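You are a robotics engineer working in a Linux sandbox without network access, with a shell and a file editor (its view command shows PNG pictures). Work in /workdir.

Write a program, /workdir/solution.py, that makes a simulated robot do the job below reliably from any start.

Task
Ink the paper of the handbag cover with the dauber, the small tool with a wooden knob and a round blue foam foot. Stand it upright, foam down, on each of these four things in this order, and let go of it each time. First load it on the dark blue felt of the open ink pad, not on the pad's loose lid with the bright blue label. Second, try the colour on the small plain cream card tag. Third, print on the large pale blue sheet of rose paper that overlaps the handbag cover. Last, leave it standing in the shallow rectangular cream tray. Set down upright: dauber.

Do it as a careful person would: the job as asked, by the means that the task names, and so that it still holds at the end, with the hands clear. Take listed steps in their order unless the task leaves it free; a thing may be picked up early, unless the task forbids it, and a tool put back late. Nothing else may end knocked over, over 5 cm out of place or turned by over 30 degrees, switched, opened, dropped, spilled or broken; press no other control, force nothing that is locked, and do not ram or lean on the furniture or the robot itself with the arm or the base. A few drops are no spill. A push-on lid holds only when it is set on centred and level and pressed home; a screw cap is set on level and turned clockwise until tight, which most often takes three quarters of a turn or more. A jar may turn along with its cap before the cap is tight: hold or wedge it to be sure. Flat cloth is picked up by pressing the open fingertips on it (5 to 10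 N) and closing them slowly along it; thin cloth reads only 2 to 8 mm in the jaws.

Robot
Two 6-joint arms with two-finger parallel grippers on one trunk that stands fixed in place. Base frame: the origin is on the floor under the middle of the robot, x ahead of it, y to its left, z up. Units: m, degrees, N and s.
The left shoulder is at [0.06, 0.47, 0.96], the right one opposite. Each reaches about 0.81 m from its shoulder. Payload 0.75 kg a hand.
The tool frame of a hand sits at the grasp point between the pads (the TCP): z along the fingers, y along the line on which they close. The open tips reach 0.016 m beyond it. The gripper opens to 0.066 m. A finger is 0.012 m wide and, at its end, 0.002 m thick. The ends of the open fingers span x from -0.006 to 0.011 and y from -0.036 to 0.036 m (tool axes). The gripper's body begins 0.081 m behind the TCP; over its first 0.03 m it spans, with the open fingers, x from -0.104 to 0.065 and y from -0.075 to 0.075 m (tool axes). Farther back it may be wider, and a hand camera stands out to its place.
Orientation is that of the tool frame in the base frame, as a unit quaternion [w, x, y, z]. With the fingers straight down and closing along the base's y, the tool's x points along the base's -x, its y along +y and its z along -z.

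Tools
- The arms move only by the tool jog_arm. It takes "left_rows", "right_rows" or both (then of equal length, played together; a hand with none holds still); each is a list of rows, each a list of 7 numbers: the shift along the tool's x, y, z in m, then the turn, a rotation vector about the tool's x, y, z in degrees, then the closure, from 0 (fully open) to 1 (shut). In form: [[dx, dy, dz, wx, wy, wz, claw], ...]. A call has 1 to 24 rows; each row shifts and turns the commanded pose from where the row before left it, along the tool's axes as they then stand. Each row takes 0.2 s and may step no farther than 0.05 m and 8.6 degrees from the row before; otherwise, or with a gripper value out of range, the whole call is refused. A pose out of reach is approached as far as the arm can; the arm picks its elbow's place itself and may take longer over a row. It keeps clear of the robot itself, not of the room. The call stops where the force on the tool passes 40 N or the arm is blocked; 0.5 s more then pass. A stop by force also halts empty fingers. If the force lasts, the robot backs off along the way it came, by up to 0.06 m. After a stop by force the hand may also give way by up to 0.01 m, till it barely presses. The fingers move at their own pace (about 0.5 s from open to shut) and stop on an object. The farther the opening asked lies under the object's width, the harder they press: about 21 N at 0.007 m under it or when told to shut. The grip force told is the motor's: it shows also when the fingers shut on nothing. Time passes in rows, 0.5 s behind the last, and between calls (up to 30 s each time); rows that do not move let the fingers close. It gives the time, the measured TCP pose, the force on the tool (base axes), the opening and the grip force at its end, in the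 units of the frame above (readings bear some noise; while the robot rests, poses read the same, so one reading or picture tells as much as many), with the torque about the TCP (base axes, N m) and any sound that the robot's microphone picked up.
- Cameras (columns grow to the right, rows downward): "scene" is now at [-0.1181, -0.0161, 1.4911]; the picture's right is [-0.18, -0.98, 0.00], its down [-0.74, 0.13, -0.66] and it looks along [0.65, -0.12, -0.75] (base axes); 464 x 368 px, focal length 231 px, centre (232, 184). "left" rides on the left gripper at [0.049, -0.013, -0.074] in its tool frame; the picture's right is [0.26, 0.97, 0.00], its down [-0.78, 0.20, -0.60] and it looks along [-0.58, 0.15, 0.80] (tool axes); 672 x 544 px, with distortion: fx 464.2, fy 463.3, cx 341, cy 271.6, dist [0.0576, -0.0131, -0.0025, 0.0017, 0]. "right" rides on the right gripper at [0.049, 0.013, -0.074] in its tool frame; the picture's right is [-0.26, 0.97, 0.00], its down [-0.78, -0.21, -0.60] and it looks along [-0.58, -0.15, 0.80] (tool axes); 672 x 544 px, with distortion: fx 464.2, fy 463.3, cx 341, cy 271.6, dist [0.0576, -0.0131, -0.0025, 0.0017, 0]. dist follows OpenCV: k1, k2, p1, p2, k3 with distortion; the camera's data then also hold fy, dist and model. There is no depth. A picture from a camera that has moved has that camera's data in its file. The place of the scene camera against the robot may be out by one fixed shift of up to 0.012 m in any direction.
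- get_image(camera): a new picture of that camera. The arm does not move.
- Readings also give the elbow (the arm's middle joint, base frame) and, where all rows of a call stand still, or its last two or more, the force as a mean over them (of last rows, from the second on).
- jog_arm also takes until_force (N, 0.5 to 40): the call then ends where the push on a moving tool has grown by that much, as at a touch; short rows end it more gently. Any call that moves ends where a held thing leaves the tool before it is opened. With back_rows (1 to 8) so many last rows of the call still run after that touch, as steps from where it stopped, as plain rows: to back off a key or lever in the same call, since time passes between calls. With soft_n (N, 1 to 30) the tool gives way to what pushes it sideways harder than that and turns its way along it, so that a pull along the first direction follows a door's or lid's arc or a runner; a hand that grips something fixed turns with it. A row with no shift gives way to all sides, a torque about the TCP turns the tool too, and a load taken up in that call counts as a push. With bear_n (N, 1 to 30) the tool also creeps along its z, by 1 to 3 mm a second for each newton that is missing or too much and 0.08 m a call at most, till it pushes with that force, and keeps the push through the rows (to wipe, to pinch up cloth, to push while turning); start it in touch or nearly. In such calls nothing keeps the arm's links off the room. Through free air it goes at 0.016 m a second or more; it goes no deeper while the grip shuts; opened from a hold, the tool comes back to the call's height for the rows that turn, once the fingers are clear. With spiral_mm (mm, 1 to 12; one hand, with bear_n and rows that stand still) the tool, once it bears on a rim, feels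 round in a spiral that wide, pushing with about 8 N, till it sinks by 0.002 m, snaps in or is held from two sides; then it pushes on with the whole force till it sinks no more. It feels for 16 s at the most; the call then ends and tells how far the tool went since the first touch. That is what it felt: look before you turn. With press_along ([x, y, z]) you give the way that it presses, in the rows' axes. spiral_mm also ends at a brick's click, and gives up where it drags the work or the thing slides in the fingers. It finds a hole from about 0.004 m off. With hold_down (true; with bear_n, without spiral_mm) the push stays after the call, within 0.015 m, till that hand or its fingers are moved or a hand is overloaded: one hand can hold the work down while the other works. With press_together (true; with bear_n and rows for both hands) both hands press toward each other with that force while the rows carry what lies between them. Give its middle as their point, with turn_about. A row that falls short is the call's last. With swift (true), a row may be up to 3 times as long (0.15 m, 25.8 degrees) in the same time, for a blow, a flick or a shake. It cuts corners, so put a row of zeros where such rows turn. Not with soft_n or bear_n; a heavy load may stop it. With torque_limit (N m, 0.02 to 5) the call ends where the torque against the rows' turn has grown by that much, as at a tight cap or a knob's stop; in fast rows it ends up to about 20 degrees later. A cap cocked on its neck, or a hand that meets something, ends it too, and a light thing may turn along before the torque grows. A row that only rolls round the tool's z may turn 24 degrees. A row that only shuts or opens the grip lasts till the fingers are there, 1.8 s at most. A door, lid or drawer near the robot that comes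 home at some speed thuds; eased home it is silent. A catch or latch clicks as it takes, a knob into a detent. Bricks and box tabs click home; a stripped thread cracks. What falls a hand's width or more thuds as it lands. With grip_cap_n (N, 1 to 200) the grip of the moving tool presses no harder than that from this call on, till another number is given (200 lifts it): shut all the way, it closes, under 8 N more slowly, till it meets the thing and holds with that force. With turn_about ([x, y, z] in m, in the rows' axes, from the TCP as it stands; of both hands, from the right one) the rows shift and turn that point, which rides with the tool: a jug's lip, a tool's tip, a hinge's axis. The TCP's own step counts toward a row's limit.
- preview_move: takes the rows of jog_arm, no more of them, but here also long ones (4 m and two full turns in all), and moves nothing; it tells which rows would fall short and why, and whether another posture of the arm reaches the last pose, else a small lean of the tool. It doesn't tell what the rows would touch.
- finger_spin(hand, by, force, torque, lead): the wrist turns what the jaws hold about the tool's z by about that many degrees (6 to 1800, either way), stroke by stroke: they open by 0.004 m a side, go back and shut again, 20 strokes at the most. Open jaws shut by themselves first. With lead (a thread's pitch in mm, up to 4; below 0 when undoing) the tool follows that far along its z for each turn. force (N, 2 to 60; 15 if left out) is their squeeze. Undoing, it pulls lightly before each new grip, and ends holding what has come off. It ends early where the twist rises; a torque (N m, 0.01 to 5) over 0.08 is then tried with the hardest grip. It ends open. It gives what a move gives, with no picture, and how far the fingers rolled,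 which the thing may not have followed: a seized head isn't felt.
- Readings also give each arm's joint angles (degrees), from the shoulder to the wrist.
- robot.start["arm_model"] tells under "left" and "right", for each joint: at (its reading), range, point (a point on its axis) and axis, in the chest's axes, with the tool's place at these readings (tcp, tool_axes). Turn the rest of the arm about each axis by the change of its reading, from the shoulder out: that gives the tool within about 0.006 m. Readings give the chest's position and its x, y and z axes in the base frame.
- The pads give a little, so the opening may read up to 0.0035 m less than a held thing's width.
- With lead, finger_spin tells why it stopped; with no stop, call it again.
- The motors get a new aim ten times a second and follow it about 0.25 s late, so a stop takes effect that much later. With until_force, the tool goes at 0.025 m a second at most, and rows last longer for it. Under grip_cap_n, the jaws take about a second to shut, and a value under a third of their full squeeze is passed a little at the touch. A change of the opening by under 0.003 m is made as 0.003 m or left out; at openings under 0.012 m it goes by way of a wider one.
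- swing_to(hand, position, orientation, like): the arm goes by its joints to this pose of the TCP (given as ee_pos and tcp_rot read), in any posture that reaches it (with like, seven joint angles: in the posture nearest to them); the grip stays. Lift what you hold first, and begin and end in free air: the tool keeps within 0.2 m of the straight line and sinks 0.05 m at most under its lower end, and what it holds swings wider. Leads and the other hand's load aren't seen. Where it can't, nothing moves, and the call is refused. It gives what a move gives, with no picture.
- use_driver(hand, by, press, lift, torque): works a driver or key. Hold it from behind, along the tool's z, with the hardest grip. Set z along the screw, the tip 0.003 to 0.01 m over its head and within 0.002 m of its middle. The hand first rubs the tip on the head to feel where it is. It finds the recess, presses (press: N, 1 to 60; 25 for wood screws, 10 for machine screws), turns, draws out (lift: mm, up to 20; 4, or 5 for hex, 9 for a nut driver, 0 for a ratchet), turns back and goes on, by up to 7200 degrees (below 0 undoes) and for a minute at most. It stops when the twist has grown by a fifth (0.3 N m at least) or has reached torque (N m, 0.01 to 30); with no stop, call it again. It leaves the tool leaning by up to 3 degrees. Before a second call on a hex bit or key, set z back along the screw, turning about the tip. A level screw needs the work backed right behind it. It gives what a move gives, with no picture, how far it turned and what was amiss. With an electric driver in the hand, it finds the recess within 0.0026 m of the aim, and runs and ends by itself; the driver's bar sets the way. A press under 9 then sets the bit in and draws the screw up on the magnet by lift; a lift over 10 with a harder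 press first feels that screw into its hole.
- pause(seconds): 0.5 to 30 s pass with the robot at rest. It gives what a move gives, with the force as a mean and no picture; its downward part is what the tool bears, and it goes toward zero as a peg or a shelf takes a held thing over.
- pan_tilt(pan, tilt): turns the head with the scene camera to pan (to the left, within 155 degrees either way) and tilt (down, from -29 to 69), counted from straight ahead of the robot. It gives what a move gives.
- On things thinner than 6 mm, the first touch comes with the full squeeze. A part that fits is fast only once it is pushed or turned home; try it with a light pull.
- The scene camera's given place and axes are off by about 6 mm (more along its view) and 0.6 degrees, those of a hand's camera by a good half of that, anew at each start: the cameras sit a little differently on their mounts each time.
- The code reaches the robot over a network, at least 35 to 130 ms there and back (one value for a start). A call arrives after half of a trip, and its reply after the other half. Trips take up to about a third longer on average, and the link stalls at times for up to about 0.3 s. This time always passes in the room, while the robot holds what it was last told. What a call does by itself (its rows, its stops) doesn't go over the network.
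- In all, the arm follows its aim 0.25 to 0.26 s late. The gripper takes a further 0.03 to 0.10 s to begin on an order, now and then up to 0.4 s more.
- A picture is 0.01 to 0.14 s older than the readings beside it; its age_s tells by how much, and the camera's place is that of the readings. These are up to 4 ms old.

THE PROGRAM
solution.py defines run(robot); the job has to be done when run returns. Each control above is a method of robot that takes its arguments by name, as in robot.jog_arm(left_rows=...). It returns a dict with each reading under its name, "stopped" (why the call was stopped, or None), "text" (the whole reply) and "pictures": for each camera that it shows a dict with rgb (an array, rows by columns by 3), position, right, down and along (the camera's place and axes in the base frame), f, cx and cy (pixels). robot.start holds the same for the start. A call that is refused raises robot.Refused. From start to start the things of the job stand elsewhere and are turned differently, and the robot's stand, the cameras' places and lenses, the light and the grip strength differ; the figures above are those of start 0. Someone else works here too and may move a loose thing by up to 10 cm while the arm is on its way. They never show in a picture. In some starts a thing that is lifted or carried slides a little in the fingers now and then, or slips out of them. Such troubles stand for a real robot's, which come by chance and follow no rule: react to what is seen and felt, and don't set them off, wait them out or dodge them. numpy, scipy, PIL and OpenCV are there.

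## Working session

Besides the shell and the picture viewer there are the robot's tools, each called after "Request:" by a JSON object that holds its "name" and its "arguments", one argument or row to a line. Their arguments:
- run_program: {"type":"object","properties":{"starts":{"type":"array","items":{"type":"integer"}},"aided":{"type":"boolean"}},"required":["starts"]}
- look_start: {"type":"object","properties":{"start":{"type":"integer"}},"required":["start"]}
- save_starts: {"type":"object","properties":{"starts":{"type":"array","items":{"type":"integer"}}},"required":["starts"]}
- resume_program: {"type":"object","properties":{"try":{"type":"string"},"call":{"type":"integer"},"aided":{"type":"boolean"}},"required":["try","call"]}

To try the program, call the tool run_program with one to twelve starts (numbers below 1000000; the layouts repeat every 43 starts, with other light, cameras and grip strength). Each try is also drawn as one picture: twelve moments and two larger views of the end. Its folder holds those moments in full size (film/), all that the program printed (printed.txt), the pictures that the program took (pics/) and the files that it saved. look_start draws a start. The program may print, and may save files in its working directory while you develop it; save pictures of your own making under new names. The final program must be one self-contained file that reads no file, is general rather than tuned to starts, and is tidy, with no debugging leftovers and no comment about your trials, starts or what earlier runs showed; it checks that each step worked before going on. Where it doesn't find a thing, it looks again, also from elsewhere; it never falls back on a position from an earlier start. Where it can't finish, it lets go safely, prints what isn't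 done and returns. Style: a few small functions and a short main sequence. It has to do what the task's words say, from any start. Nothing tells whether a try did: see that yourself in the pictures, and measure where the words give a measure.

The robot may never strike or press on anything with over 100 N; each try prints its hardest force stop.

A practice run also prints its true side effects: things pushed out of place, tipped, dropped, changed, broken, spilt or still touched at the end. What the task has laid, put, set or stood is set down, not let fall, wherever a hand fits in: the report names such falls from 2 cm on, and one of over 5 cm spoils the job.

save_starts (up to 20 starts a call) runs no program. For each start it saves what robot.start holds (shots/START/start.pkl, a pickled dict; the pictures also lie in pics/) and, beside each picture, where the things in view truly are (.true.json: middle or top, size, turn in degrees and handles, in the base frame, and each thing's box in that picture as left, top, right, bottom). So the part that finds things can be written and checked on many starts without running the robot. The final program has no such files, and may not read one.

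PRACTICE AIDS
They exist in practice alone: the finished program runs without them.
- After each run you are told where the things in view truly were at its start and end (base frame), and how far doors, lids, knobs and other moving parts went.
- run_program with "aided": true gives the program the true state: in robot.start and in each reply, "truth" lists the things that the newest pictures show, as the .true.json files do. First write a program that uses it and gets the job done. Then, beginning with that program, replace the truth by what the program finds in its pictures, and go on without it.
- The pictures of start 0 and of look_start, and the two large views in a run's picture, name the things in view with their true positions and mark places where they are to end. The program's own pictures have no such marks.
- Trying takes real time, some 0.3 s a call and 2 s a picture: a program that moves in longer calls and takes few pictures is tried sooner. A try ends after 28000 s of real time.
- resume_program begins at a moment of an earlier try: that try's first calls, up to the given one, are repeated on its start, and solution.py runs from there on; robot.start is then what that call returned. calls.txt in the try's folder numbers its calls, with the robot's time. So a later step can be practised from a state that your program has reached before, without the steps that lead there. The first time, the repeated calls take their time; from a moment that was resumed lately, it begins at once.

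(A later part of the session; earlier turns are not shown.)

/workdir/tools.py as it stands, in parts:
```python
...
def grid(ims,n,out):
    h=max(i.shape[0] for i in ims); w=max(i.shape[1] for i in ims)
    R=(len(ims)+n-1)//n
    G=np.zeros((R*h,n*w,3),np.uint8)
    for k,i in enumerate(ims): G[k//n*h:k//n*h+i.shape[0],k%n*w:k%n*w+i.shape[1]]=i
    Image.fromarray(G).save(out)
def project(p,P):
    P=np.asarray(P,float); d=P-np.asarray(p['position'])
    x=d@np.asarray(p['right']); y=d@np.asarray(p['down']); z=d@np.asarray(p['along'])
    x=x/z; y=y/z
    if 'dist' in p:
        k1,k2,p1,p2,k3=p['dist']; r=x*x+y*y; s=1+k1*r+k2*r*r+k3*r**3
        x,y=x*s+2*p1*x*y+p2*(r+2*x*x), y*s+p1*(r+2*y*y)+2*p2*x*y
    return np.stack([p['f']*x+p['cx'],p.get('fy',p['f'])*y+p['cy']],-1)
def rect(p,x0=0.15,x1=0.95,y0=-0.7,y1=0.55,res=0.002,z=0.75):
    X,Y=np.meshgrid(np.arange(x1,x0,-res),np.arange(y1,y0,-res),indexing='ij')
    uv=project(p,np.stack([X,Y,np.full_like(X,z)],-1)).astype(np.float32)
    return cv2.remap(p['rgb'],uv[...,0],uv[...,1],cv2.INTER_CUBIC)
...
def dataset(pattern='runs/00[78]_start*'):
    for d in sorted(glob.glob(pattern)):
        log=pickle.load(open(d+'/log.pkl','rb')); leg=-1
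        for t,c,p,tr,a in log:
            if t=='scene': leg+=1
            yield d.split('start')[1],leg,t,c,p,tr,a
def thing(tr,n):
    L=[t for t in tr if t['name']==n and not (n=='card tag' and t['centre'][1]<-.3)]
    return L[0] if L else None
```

View /workdir/tmp/a.png

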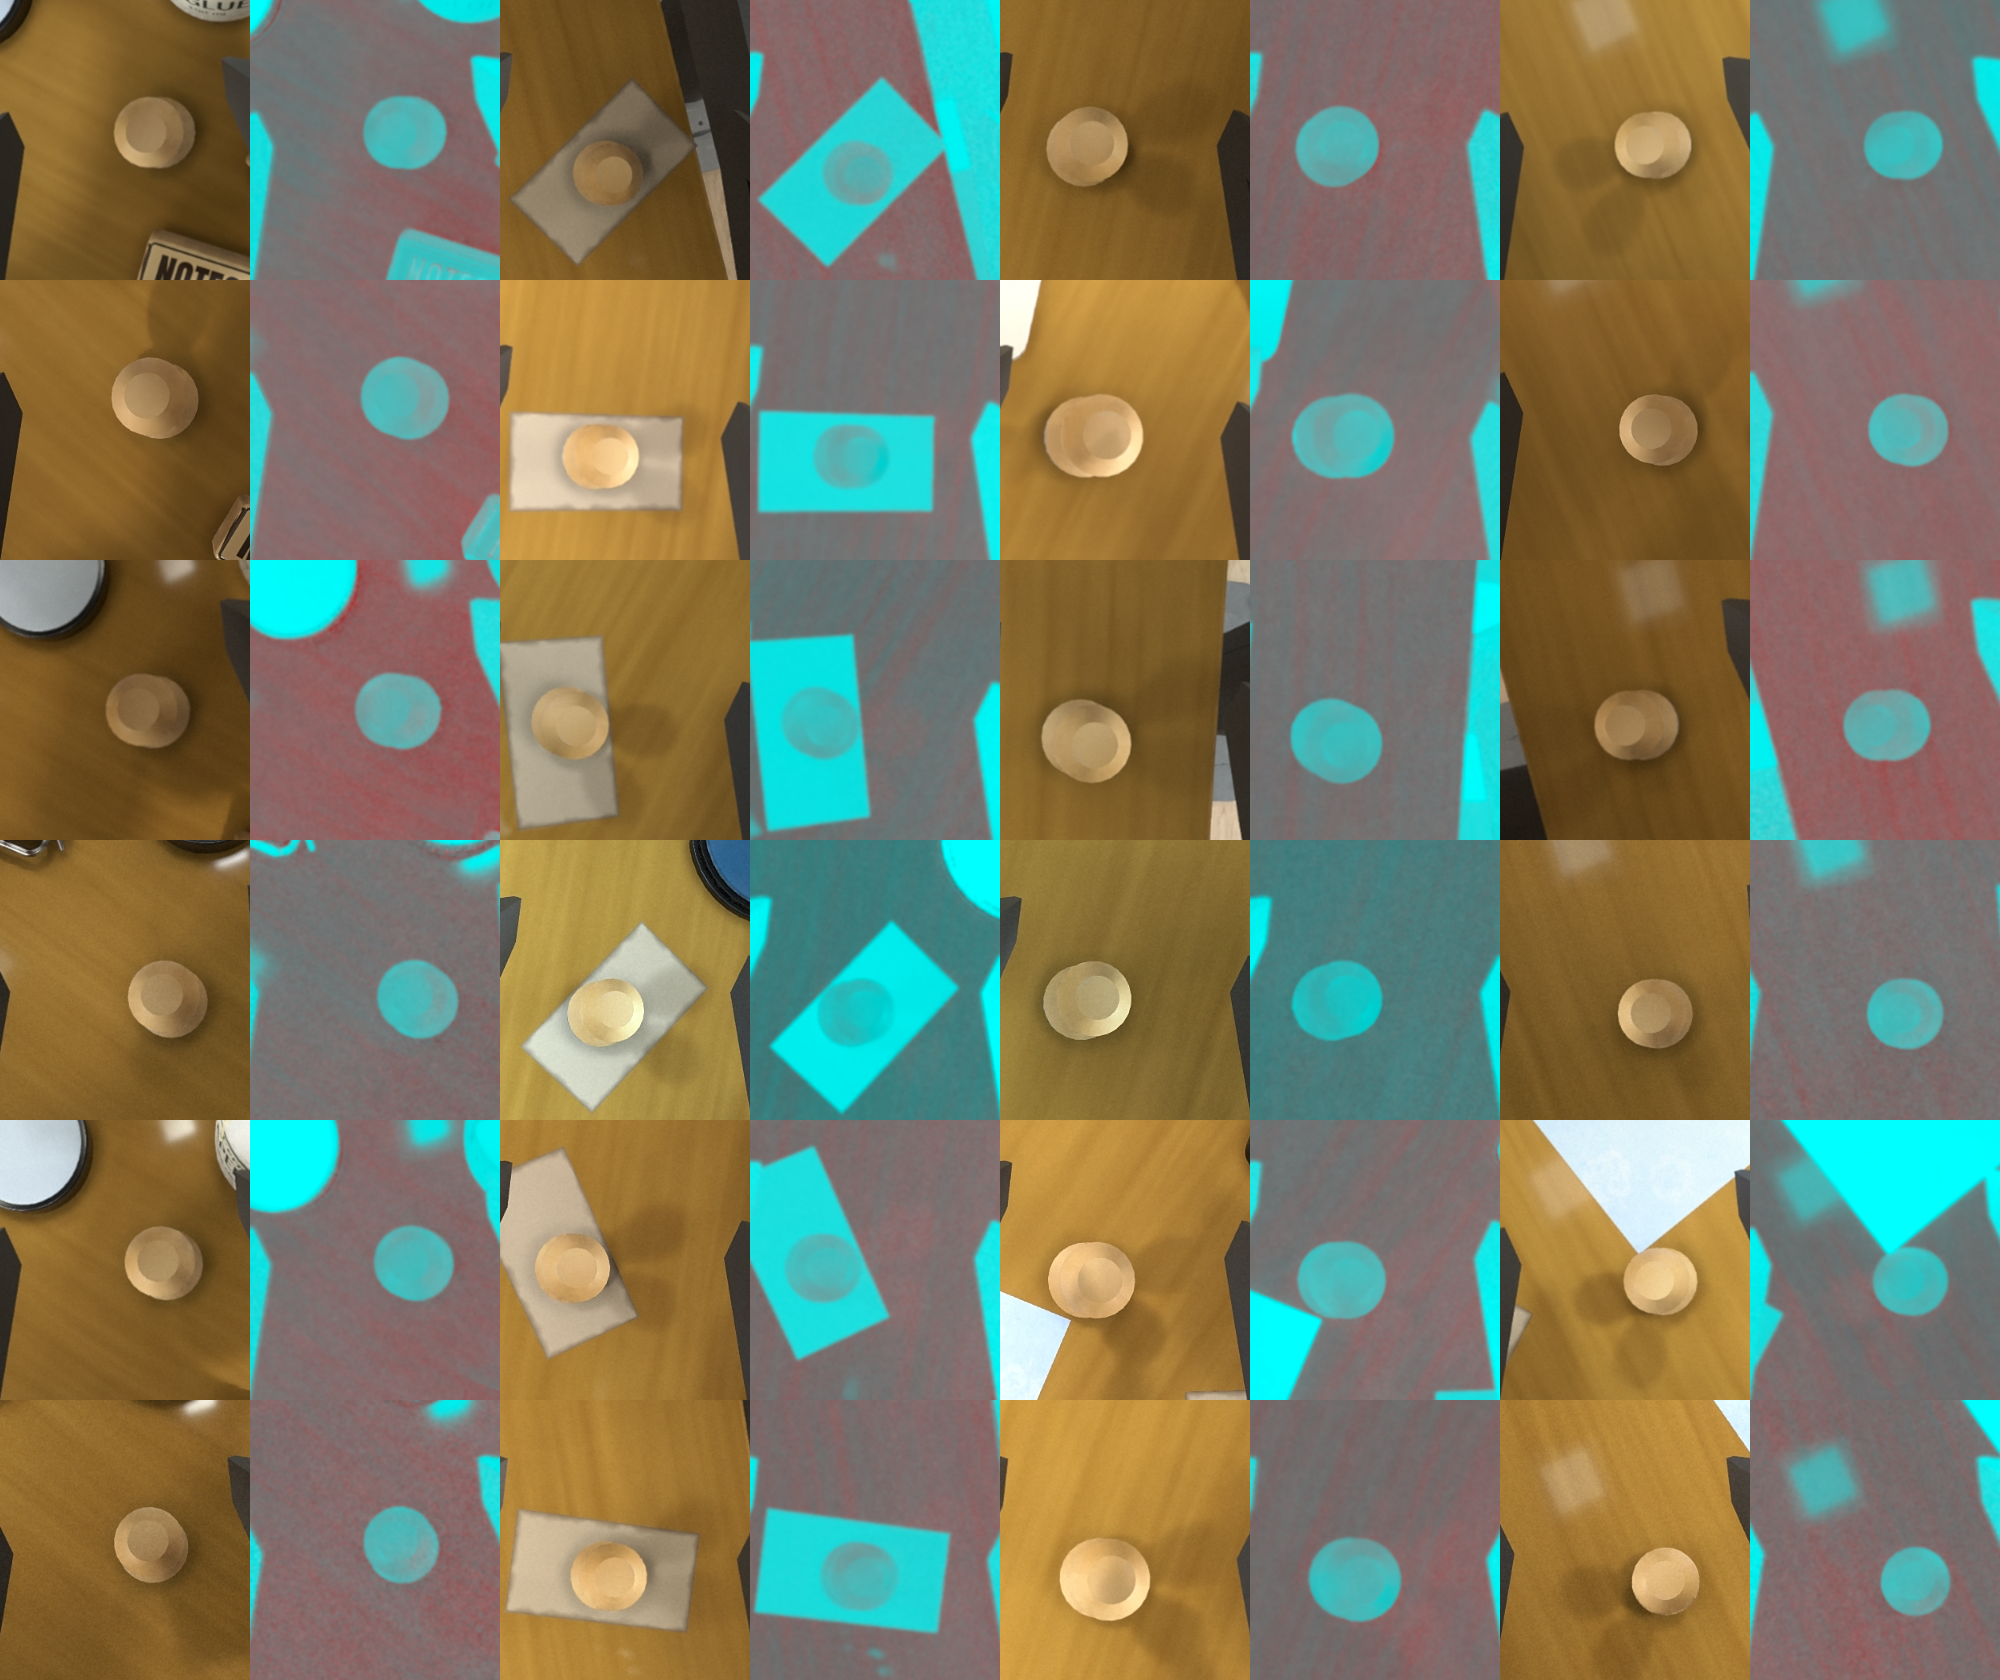

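```bash
cd /workdir
python3 - <<'E'
from tools import *
S={}
def tint(p):
    x=np.log(cv2.GaussianBlur(p['rgb'].astype(np.float32),(0,0),1.0 if 'dist' in p else .5)+6)
    T=np.dstack([x[...,0]-x[...,1],x[...,2]-x[...,1],x[...,1]])
    m=(T[...,1]<-.6)&(T[...,0]>.05)&(T[...,0]<.6)
    t0=np.median(T[m],0); return T-t0,t0,m.mean()
def samp(T,p,c,r):
    g=np.array([[x,y,0] for x in np.linspace(-r,r,7) for y in np.linspace(-r,r,7)])+c
    uv=np.round(project(p,g)).astype(int); h,w=T.shape[:2]
    if uv.min()<0 or uv[:,0].max()>=w or uv[:,1].max()>=h: return None
    return np.median(T[uv[:,1],uv[:,0]],0)
def add(k,v):
    if v is not None: S.setdefault(k,[]).append(v)
for s,leg,t,c,p,tr,a in dataset():
    if t=='scene' and leg==0:
        T,t0,f=tint(p); add('S table',t0)
        for n,z,r in(('ink pad',.762,.015),('card tag',.75,.012),('rose paper',.75,.04),('scrap tray',.755,.02)):
            q=thing(tr,n); add('S '+n,samp(T,p,np.r_[q.get('centre',q.get('top'))[:2],z],r))
        R=np.array(thing(tr,'rose paper')['centre']); add('S lid',samp(T,p,R+[.182,-.217,.01],.012))
    if t in('hover','at','near paper'):
        T,t0,f=tint(p); add('H table',np.r_[t0,f])
        if leg==1 and t=='hover': print(s,c,np.round(t0,2),end=';')
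        add('H finger',np.median(T[400:520,20:120].reshape(-1,3),0)); add('H finger',np.median(T[250:400,600:660].reshape(-1,3),0))
        if t=='at':
            add('H knob',np.median(T[240:290,315:365].reshape(-1,3),0))
    if t.startswith('off'):
        T,t0,f=tint(p); w=T[120:380,270:420].reshape(-1,3)
        n=t.split()[1]
        m={'pad':(w[:,0]<-.6),'tag':(w[:,1]>.55)&(w[:,2]>-.4)&(w[:,0]>-.35),'paper':w[:,1]>.7,'tray':w[:,1]>.6,'rest':(w[:,1]>.2)&(w[:,1]<.6)}[n]
        for q in (5,50,95): add('H %s q%02d'%(n,q),np.percentile(w[m],q,axis=0))
print()
for k in sorted(S):
    v=np.array(S[k]); print('%-14s'%k,len(v),'min',np.round(v.min(0),2),'med',np.round(np.median(v,0),2),'max',np.round(v.max(0),2))
E
```

```text
10 left [ 0.34 -0.8   4.61];9 left [ 0.31 -0.82  4.45];0 left [ 0.31 -0.77  4.6 ];1 left [ 0.27 -0.79  4.38];12 left [ 0.19 -0.71  4.53];2 left [ 0.37 -0.83  4.45];3 left [ 0.31 -0.79  4.5 ];4 left [ 0.28 -0.79  4.62];5 left [ 0.34 -0.83  4.48];7 left [ 0.31 -0.82  4.47];
H finger       220 min [-0.3  -0.02 -2.97] med [-0.24  0.71 -0.76] max [0.01 0.81 0.19]
H knob         50 min [-0.12  0.29 -0.24] med [-0.08  0.4   0.12] max [-0.02  0.45  0.35]
H pad q05      10 min [-0.98  0.98 -0.7 ] med [-0.96  0.99 -0.58] max [-0.93  1.02 -0.57]
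H pad q50      10 min [-0.88  1.03 -0.42] med [-0.85  1.04 -0.37] max [-0.83  1.07 -0.31]
H pad q95      10 min [-0.73  1.05 -0.27] med [-0.7   1.07 -0.18] max [-0.68  1.09 -0.16]
H paper q05    10 min [-0.42  0.7   0.21] med [-0.41  0.81  0.29] max [-0.4   0.85  0.33]
H paper q50    10 min [-0.4   0.84  0.39] med [-0.39  0.9   0.48] max [-0.38  0.92  0.54]
H paper q95    10 min [-0.34  0.9   0.53] med [-0.31  0.92  0.58] max [-0.3   0.94  0.63]
H rest q05     10 min [-0.18  0.27 -0.04] med [-0.13  0.3   0.08] max [-0.11  0.33  0.19]
H rest q50     10 min [-0.1   0.36  0.17] med [-0.08  0.4   0.3 ] max [-0.06  0.43  0.4 ]
H rest q95     10 min [-0.07  0.43  0.38] med [-0.04  0.46  0.48] max [-0.02  0.49  0.62]
H table        110 min [ 0.17 -0.86  4.36  0.07] med [ 0.29 -0.79  4.74  0.5 ] max [ 0.37 -0.68  5.11  0.63]
H tag q05      10 min [-0.21  0.58 -0.18] med [-0.2   0.58  0.04] max [-0.19  0.6   0.18]
H tag q50      10 min [-0.19  0.61  0.13] med [-0.19  0.62  0.27] max [-0.17  0.63  0.4 ]
H tag q95      10 min [-0.17  0.63  0.29] med [-0.16  0.63  0.37] max [-0.15  0.64  0.48]
H tray q05     10 min [-0.27  0.62 -0.26] med [-0.26  0.64 -0.05] max [-0.25  0.65  0.2 ]
H tray q50     10 min [-0.25  0.64  0.17] med [-0.25  0.66  0.28] max [-0.24  0.67  0.48]
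H tray q95     10 min [-0.24  0.65  0.31] med [-0.23  0.68  0.45] max [-0.23  0.7   0.72]
S card tag     10 min [-0.2   0.54  0.08] med [-0.19  0.56  0.28] max [-0.18  0.58  0.42]
S ink pad      10 min [-0.86  0.95 -0.66] med [-0.79  0.98 -0.51] max [-0.76  1.   -0.34]
S lid          10 min [-0.99  1.03 -0.41] med [-0.9   1.07  0.15] max [-0.79  1.12  0.34]
S rose paper   10 min [-0.43  0.86  0.68] med [-0.41  0.88  0.73] max [-0.4   0.9   0.77]
S scrap tray   10 min [-0.24  0.59 -0.01] med [-0.24  0.6   0.11] max [-0.23  0.62  0.4 ]
S table        10 min [ 0.28 -0.81  4.41] med [ 0.3  -0.75  4.56] max [ 0.38 -0.72  4.64]
```

```bash
cd /workdir; ls; cat tools.py; cat motion.py; cat aided_main.py
```

```text
aided_main.py
motion.py
pics
runs
sheet.py
shots
solution.py
start0
tmp
tools.py
import pickle, json, numpy as np, cv2
from PIL import Image
def start(s): return pickle.load(open(f'/workdir/shots/{s}/start.pkl','rb'))
def truth(s,c='scene'): return json.load(open(f'/workdir/shots/{s}/pics/000_{c}.true.json'))['things']
def grid(ims,n,out):
    h=max(i.shape[0] for i in ims); w=max(i.shape[1] for i in ims)
    R=(len(ims)+n-1)//n
    G=np.zeros((R*h,n*w,3),np.uint8)
    for k,i in enumerate(ims): G[k//n*h:k//n*h+i.shape[0],k%n*w:k%n*w+i.shape[1]]=i
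    Image.fromarray(G).save(out)
def project(p,P):
    P=np.asarray(P,float); d=P-np.asarray(p['position'])
    x=d@np.asarray(p['right']); y=d@np.asarray(p['down']); z=d@np.asarray(p['along'])
    x=x/z; y=y/z
    if 'dist' in p:
        k1,k2,p1,p2,k3=p['dist']; r=x*x+y*y; s=1+k1*r+k2*r*r+k3*r**3
        x,y=x*s+2*p1*x*y+p2*(r+2*x*x), y*s+p1*(r+2*y*y)+2*p2*x*y
    return np.stack([p['f']*x+p['cx'],p.get('fy',p['f'])*y+p['cy']],-1)
def rect(p,x0=0.15,x1=0.95,y0=-0.7,y1=0.55,res=0.002,z=0.75):
    X,Y=np.meshgrid(np.arange(x1,x0,-res),np.arange(y1,y0,-res),indexing='ij')
    uv=project(p,np.stack([X,Y,np.full_like(X,z)],-1)).astype(np.float32)
    return cv2.remap(p['rgb'],uv[...,0],uv[...,1],cv2.INTER_CUBIC)
from scipy.spatial.transform import Rotation as Rot
def pose(r,h):
    q=r[h+'_tcp_rot']; return np.array(r[h+'_ee_pos']),Rot.from_quat([q[1],q[2],q[3],q[0]])
def ori(az,tilt,up=False):
    a,t=np.radians([az,tilt]); z=np.array([np.sin(t)*np.cos(a),np.sin(t)*np.sin(a),-np.cos(t)])
    y=np.array([-np.sin(a),np.cos(a),0])*(-1 if up else 1)
    return Rot.from_matrix(np.c_[np.cross(y,z),y,z])
def ray(p,uv):
    K=np.array([[p['f'],0,p['cx']],[0,p.get('fy',p['f']),p['cy']],[0,0,1]])
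    n=cv2.undistortPoints(np.array(uv,float).reshape(-1,1,2),K,np.array(p.get('dist',[0]*5),float)).reshape(-1,2)
    d=np.c_[n,np.ones(len(n))]@np.array([p['right'],p['down'],p['along']])
    return d/np.linalg.norm(d,axis=1)[:,None]
def fk(m,q):
    R=Rot.identity(); t=np.zeros(3)
    for a,p,at,v in zip(m['axis'],m['point'],m['at'],q):
        r=Rot.from_rotvec(np.array(a)*np.radians(v-at)); p=np.array(p)
        t=t+R.apply(p-r.apply(p)); R=R*r
    return R.apply(m['tcp'])+t+[0,0,.96], R*Rot.from_matrix(np.array(m['tool_axes']).T)
import glob
def dataset(pattern='runs/00[78]_start*'):
    for d in sorted(glob.glob(pattern)):
        log=pickle.load(open(d+'/log.pkl','rb')); leg=-1
        for t,c,p,tr,a in log:
            if t=='scene': leg+=1
            yield d.split('start')[1],leg,t,c,p,tr,a
def thing(tr,n):
    L=[t for t in tr if t['name']==n and not (n=='card tag' and t['centre'][1]<-.3)]
    return L[0] if L else None
import cv2
import numpy as np
from scipy.spatial.transform import Rotation

UP = np.array([0.0, 0.0, 1.0])


class Trouble(Exception):
    """A step did not work out."""


def turn(vector):
    return cv2.Rodrigues(np.asarray(vector, float))[0]


def turn_between(first, second):
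    return Rotation.from_matrix(second @ first.T).as_rotvec()


def tool_axes(heading, lean):
    """Fingers leaning toward a heading (degrees); the camera is on top for a positive lean."""
    return turn(UP * np.radians(heading)) @ turn([0, -np.radians(lean), 0]) @ np.diag([1.0, -1.0, -1.0])


class Arm:
    def __init__(self, robot, name):
        self.robot, self.name = robot, name
        self.side = 1 if name == "right" else -1
        self.model = {key: np.array(value, float) for key, value in robot.start["arm_model"][name].items()}
        self.chest = np.array(robot.start["chest position"])
        self.shoulder = self.chest + self.model["point"][1]
        self.lag = np.zeros((2, 7))
        self.closure = 0.0
        self.read(robot.start)
        self.aim = self.pos, self.axes

    def read(self, reply):
        self.pos = np.array(reply[self.name + "_ee_pos"])
        self.axes = Rotation.from_quat(np.roll(reply[self.name + "_tcp_rot"], -1)).as_matrix()
        self.joints = np.array(reply[self.name + "_joint angles"])
        self.force = np.array(reply[self.name + "_force"])
        self.width = reply[self.name + "_gripper_width"]
        self.reply = reply

    def forward(self, joints):
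        """Tool position, tool axes and Jacobian (per degree) at these joint angles."""
        spin, shift, hinges, pivots = np.eye(3), self.chest, [], []
        for axis, point, angle in zip(self.model["axis"], self.model["point"], joints - self.model["at"]):
            hinges.append(spin @ axis)
            pivots.append(shift + spin @ point)
            spin = spin @ turn(axis * np.radians(angle))
            shift = pivots[-1] - spin @ point
        pos = shift + spin @ self.model["tcp"]
        jacobian = np.radians(np.hstack([np.cross(hinges, pos - np.array(pivots)), hinges]).T)
        return pos, spin @ self.model["tool_axes"].T, jacobian

    def inverse(self, pos, axes, joints):
        """The joint angles near the given ones that reach a pose, or None."""
        for _ in range(40):
            at, facing, jacobian = self.forward(joints)
            miss = np.r_[pos - at, turn_between(facing, axes)]
            if np.abs(miss).max() < 1e-4:
                low, high = self.model["range"].T
                return joints if np.all((joints > low - 0.1) & (joints < high + 0.1)) else None
            step = np.linalg.lstsq(jacobian, miss, rcond=1e-6)[0]
            joints = joints + step / max(1, np.abs(step).max() / 15)
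        return None

    def posture(self, pos, axes):
        """Elbow-up joint angles for a pose, or None."""
        wrist = pos - 0.2 * axes[:, 2] - self.shoulder
        bearing = np.arctan2(wrist[1], wrist[0])
        bend = 2 * np.degrees(np.arccos(min(np.linalg.norm(wrist) / 0.606, 1)))
        pitch = bend / 2 - np.degrees(np.arctan2(wrist[2], np.hypot(*wrist[:2])))
        forearm = turn(UP * bearing) @ turn([0, np.radians(pitch), 0])
        a, b, c = Rotation.from_matrix(forearm.T @ axes @ turn([0, -np.pi / 2, 0])).as_euler("XYX", degrees=True)
        guess = np.array([self.side * np.degrees(bearing), 78.7 + pitch - bend, 0, bend + 11.3, self.side * a, b, self.side * c])
        self.guess = guess
        return self.inverse(pos, axes, guess) if bend > 10 else None

    def facing(self, pos, lean):
        """Tool axes for work at a place: turned inward, the more so the nearer it is."""
        dx, dy = pos[:2] - self.shoulder[:2]
        inward = np.interp(np.hypot(dx, dy), [0.25, 0.6], [70, 20])
        return tool_axes(np.degrees(np.arctan2(dy, dx)) + self.side * inward, lean)

    def swing(self, pos, axes):
        joints = self.posture(pos, axes)
        if joints is None:
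            raise Trouble("out of reach")
        quaternion = np.roll(Rotation.from_matrix(axes).as_quat(), 1)
        self.read(self.robot.swing_to(hand=self.name, position=list(pos), orientation=list(quaternion), like=list(joints)))
        self.aim = pos, axes

    def play(self, aims, **options):
        rows = []
        for pos, axes in aims:
            at, facing = self.aim
            shift, spin = pos - at, turn_between(facing, axes)
            count = int(max(np.linalg.norm(shift) / 0.048, np.linalg.norm(spin) / 0.145)) + 1
            for k in range(count):
                here = turn(spin * k / count) @ facing
                rows.append([*(shift @ here / count), *np.degrees(spin @ here / count), self.closure])
            self.aim = pos, axes
        for first in range(0, len(rows), 24):
            reply = self.robot.jog_arm(**{self.name + "_rows": rows[first:first + 24]}, **options)
            self.read(reply)
            if reply["stopped"]:
                self.aim = self.pos, self.axes
                raise Trouble(reply["stopped"])

    def move(self, pos, axes=None, speed=0.12):
        """Go along a straight line, leading each joint by the lag that it has shown in that direction."""
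        axes = self.axes if axes is None else axes
        shift, spin = pos - self.pos, turn_between(self.axes, axes)
        count = int(max(np.linalg.norm(shift) / (0.2 * speed), np.linalg.norm(spin) / 0.1)) + 1
        joints = self.inverse(self.pos, self.axes, self.joints)
        aimed = self.inverse(*self.aim, joints)
        lag = np.zeros(7) if aimed is None else joints - aimed
        aims, run = [], np.zeros(7)
        for k in range(1, count + 1):
            ahead = self.inverse(self.pos + shift * k / count, turn(spin * k / count) @ self.axes, joints)
            if ahead is None:
                raise Trouble("out of reach")
            step = ahead - joints
            run = np.where(run * step > 0, run + step, step)
            lag = np.where(np.abs(run) > 0.1, np.where(run > 0, *self.lag), lag)
            aims.append(self.forward(ahead - lag)[:2])
            joints = ahead
        self.play(aims)
        seen = np.clip(self.joints - (joints - lag), -4, 4) * [1, 1, 0, 1, 0, 0, 0]
        self.lag[0] = np.where(run > 4, seen, self.lag[0])
        self.lag[1] = np.where(run < -4, seen, self.lag[1])

    def grip(self, width):
        self.closure = float(np.clip(1 - width / 0.066, 0, 1))
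        self.play([self.aim] * 3)
import pickle
LOG=[]
def run(robot):
    out=open('out.txt','w')
    def say(*a): print(*a,file=out,flush=True)
    arms={n:Arm(robot,n) for n in ('left','right')}
    T={}
    def img(c,tag,arm=None):
        r=robot.get_image(camera=c)
        p=r['pictures'][c]; p['jpg']=None
        LOG.append((tag,c,p,r['truth'],None if arm is None else (arm.pos,arm.axes,arm.width)))
        note(r); return r
    def note(r):
        for t in r['truth']:
            c=np.array(t.get('centre',t.get('top')))
            if t['name']=='card tag' and c[1]<-0.3: continue
            T[t['name']]=c
            if t['name']=='ink dauber': T['tilt']=t['tilt']
    note(robot.start)
    def go(arm,p,R=None,tag='',**k):
        arm.move(p,R,**k); say(arm.name,tag,arm.reply['time_s'],np.round(p*1000),'err',np.round((arm.pos-p)*1000,1),'F',arm.force,'w',arm.width,'lag',np.round(arm.lag[:,[0,1,3]].ravel(),1),arm.joints)
    def park(a):
        p=np.array([0.36,-a.side*0.52,1.0]); a.swing(p,a.facing(p,35))
    def leg(arm,dest,name):
        img('scene','scene')
        d=T['ink dauber']+[0,0,0.02]
        lean=35 if max(np.linalg.norm((x-arm.shoulder)[:2]) for x in (d,dest))<0.68 else 43
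        R=arm.facing(d,lean)
        mid=arm.shoulder+(d-arm.shoulder)*0.8; mid[2]=0.97
        if np.linalg.norm(arm.pos-d)>0.2: arm.swing(mid,R)
        arm.grip(0.05)
        go(arm,d+UP*0.09,R,'hover'); img(arm.name,'hover',arm)
        d=T['ink dauber']+[0,0,0.02]; R=arm.facing(d,lean)
        go(arm,d+UP*0.04,R,'low'); img(arm.name,'low',arm)
        go(arm,d,R,'at',speed=0.06); img(arm.name,'at',arm)
        arm.grip(0); say('grip',arm.width); img(arm.name,'grip',arm)
        go(arm,d+UP*0.045,R,'lift',speed=0.06); img(arm.name,'lift',arm)
        say(T['ink dauber'],T['tilt'])
        e=dest+UP*0.053; R=arm.facing(e,lean)
        go(arm,e+UP*0.045,R,'over'); img(arm.name,'over '+name,arm); say(T['ink dauber'],T['tilt'])
        go(arm,e+UP*0.018,R,'near',speed=0.06); img(arm.name,'near '+name,arm); say(T['ink dauber'],T['tilt'])
        f0=None
        for k in range(12):
            arm.play([(arm.aim[0]-UP*0.003,arm.aim[1])]*3)
            f0=arm.force[2] if f0 is None else f0
            say('  down',np.round(arm.pos*1000,1),np.round((arm.pos-arm.aim[0])*1000,1),arm.force,arm.width)
            if arm.force[2]>f0+6: break
        img(arm.name,'down '+name,arm); say(T['ink dauber'],T['tilt'])
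        arm.grip(0.05)
        go(arm,arm.pos+UP*0.07,R,'off',speed=0.08); img(arm.name,'off '+name,arm); say('RESULT',name,T['ink dauber']-dest,T['tilt'])
    L,R_=arms['left'],arms['right']
    try:
        for a in arms.values(): park(a)
        for a in arms.values():
            p=a.pos.copy()
            for d in ([0.08,a.side*0.1,-0.05],[0,0,0.02]):
                go(a,p+d,None,'cal')
        def at(n,z):
            p=T[n].copy(); p[2]=z; return p
        leg(R_,at('ink pad',0.762),'pad'); park(R_)
        leg(L,at('card tag',0.75),'tag')
        leg(L,at('rose paper',0.751),'paper')
        cands=[np.array([x,y,0.75]) for x in np.arange(0.3,0.47,0.02) for y in np.arange(-0.1,0.1,0.02)]
        rest=max(cands,key=lambda c:min(np.linalg.norm((c-T[n])[:2]) for n in ('ink pad','card tag','scrap tray','rose paper','brayer')))
        leg(L,rest,'rest'); park(L)
        leg(R_,at('scrap tray',0.753),'tray'); park(R_)
        img('scene','scene')
    except (Trouble,robot.Refused) as e:
        say('TROUBLE',e); print('TROUBLE',e)
        img('scene','scene');img('left','x',L);img('right','x',R_)
    finally:
        pickle.dump(LOG,open('log.pkl','wb'))
```

View /workdir/start0/pics/000_scene.png

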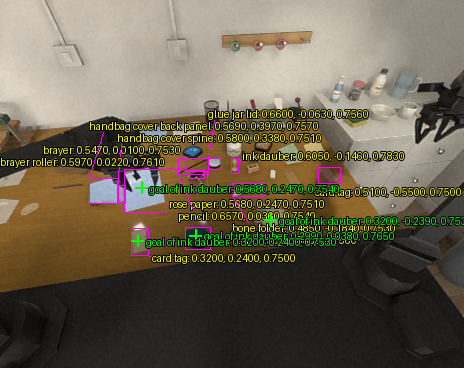

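```bash
cd /workdir; cat sheet.py; ls runs; python -c "
from tools import *
D=list(dataset('runs/007_start9'))+list(dataset('runs/008_start0'))
print(len(D))
for d in D[:12]: print(d[:4])
print(D[0][5])
print({k:v for k,v in D[1][4].items() if k!='rgb'})
"
```

```text
import sys
from tools import *
log=pickle.load(open(sys.argv[1]+'/log.pkl','rb'))
tags=sys.argv[2].split(',')
ims=[]
for t,c,p,tr,a in log:
    if t.split()[0] in tags:
        im=cv2.resize(p['rgb'],None,fx=.5,fy=.5,interpolation=cv2.INTER_AREA); cv2.putText(im,t,(4,14),0,.5,(255,255,255)); ims.append(im)
grid(ims,len(tags),'tmp/a.png')
002_start1
004_start10
005_start10
006_start10
007_start10
007_start9
008_start0
008_start1
008_start12
008_start2
008_start3
008_start4
008_start5
008_start7
102
('9', 0, 'scene', 'scene')
('9', 0, 'hover', 'right')
('9', 0, 'low', 'right')
('9', 0, 'at', 'right')
('9', 0, 'grip', 'right')
('9', 0, 'lift', 'right')
('9', 0, 'over pad', 'right')
('9', 0, 'near pad', 'right')
('9', 0, 'down pad', 'right')
('9', 0, 'off pad', 'right')
('9', 1, 'scene', 'scene')
('9', 1, 'hover', 'left')
[{'name': 'ink dauber', 'centre': [0.639, -0.229, 0.783], 'size': [0.032, 0.032, 0.066], 'yaw': -2.0, 'tilt': 0, 'foot_top_z': [0.75, 0.816]}, {'name': 'ink pad', 'centre': [0.415, -0.048, 0.756], 'size': [0.098, 0.089, 0.012], 'yaw': 10.0, 'tilt': 0, 'foot_top_z': [0.75, 0.762]}, {'name': 'card tag', 'centre': [0.231, 0.153, 0.75], 'size': [0.05, 0.09, 0.0], 'yaw': 120.0, 'tilt': 0, 'foot_top_z': [0.75, 0.75]}, {'name': 'rose paper', 'centre': [0.568, 0.197, 0.751], 'corners': [[0.684, 0.142, 0.75], [0.659, 0.288, 0.751], [0.452, 0.253, 0.75], [0.477, 0.107, 0.75]], 'top_z': 0.751, 'own_corners': [[0.452, 0.253, 0.75], [0.477, 0.107, 0.75], [0.684, 0.142, 0.75], [0.659, 0.288, 0.751]], 'lies_open':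 1.0}, {'name': 'scrap tray', 'top': [0.285, -0.283, 0.753], 'size': [0.07, 0.11], 'yaw': -22.0}, {'name': 'card tag', 'centre': [0.51, -0.6, 0.75], 'size': [0.05, 0.09, 0.0], 'yaw': -81.0, 'tilt': 0, 'foot_top_z': [0.75, 0.75]}, {'name': 'card tag', 'centre': [0.515, -0.435, 0.75], 'size': [0.05, 0.09, 0.0], 'yaw': -84.0, 'tilt': 0, 'foot_top_z': [0.75, 0.75]}, {'name': 'scrap tray', 'centre': [0.285, -0.283, 0.762], 'size': [0.13, 0.09, 0.025], 'yaw': 66.0, 'tilt': 0, 'foot_top_z': [0.75, 0.775]}, {'name': 'eraser', 'centre': [0.545, -0.355, 0.756], 'size': [0.045, 0.02, 0.012], 'yaw': -20.0, 'tilt': 0, 'foot_top_z': [0.75, 0.762]}, {'name': 'emery board', 'centre': [0.625, 0.506, 0.751], 'size': [0.12, 0.011, 0.002], 'yaw': -89.0, 'tilt': 0, 'foot_top_z': [0.75, 0.751]}, {'name': 'handbag cover back panel', 'centre': [0.569, 0.347, 0.757], 'moves': 'turns', 'axis': [-0.98, -0.17, 0.0], 'pivot': [0.577, 0.301, 0.75], 'now': -7.8, 'shut_open': [90.0, 0.0]}, {'name': 'bare handbag cover', 'centre': [0.53, 0.726, 0.75], 'size': [0.102, 0.153, 0.001], 'yaw': -92.0, 'tilt': 0, 'foot_top_z': [0.75, 0.751]}, {'name': 'green card leaf', 'centre': [0.66, -0.472, 0.764], 'moves': 'turns', 'axis': [1.0, 0.05, 0.0], 'pivot': [0.658, -0.438, 0.75], 'now': 158.0, 'shut_open': [180.0, 0.0]}, {'name': 'yellow card leaf', 'centre': [0.665, -0.597, 0.764], 'moves': 'turns', 'axis': [1.0, -0.09, 0.0], 'pivot': [0.668, -0.563, 0.75], 'now': 158.0, 'shut_open': [180.0, 0.0]}, {'name': 'bone folder', 'centre': [0.485, -0.234, 0.753], 'size': [0.148, 0.021, 0.006], 'yaw': -76.0, 'tilt': 0, 'foot_top_z': [0.75, 0.756]}, {'name': 'folded card', 'centre': [0.665, -0.6, 0.75], 'size': [0.074, 0.105, 0.0], 'yaw': -95.0, 'tilt': 0, 'foot_top_z': [0.75, 0.75]}]
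{'position': array([ 0.6445, -0.2438,  0.9695]), 'right': array([ 0.4926, -0.8575, -0.1484]), 'down': array([-0.8594, -0.5062,  0.0719]), 'along': array([-0.1368,  0.0922, -0.9863]), 'f': 464.2, 'cx': 341.0, 'cy': 271.6, 'fy': 463.3, 'dist': array([ 0.0576, -0.0131, -0.0025,  0.0017,  0.    ]), 'model': 'radial', 'age_s': 0.025, 'jpg': None}
```

```bash
cd /workdir; python sheet.py runs/008_start0 hover,at,over,near,off; python -c "
from tools import *
D=[d for d in dataset() if d[2]=='scene' and d[1]==0]
grid([cv2.resize(rect(d[4],0.15,0.9,-0.6,0.55,0.0025),None,fx=1,fy=1) for d in D[:9]],3,'tmp/b.png')
"
```

```text
(no output)
```

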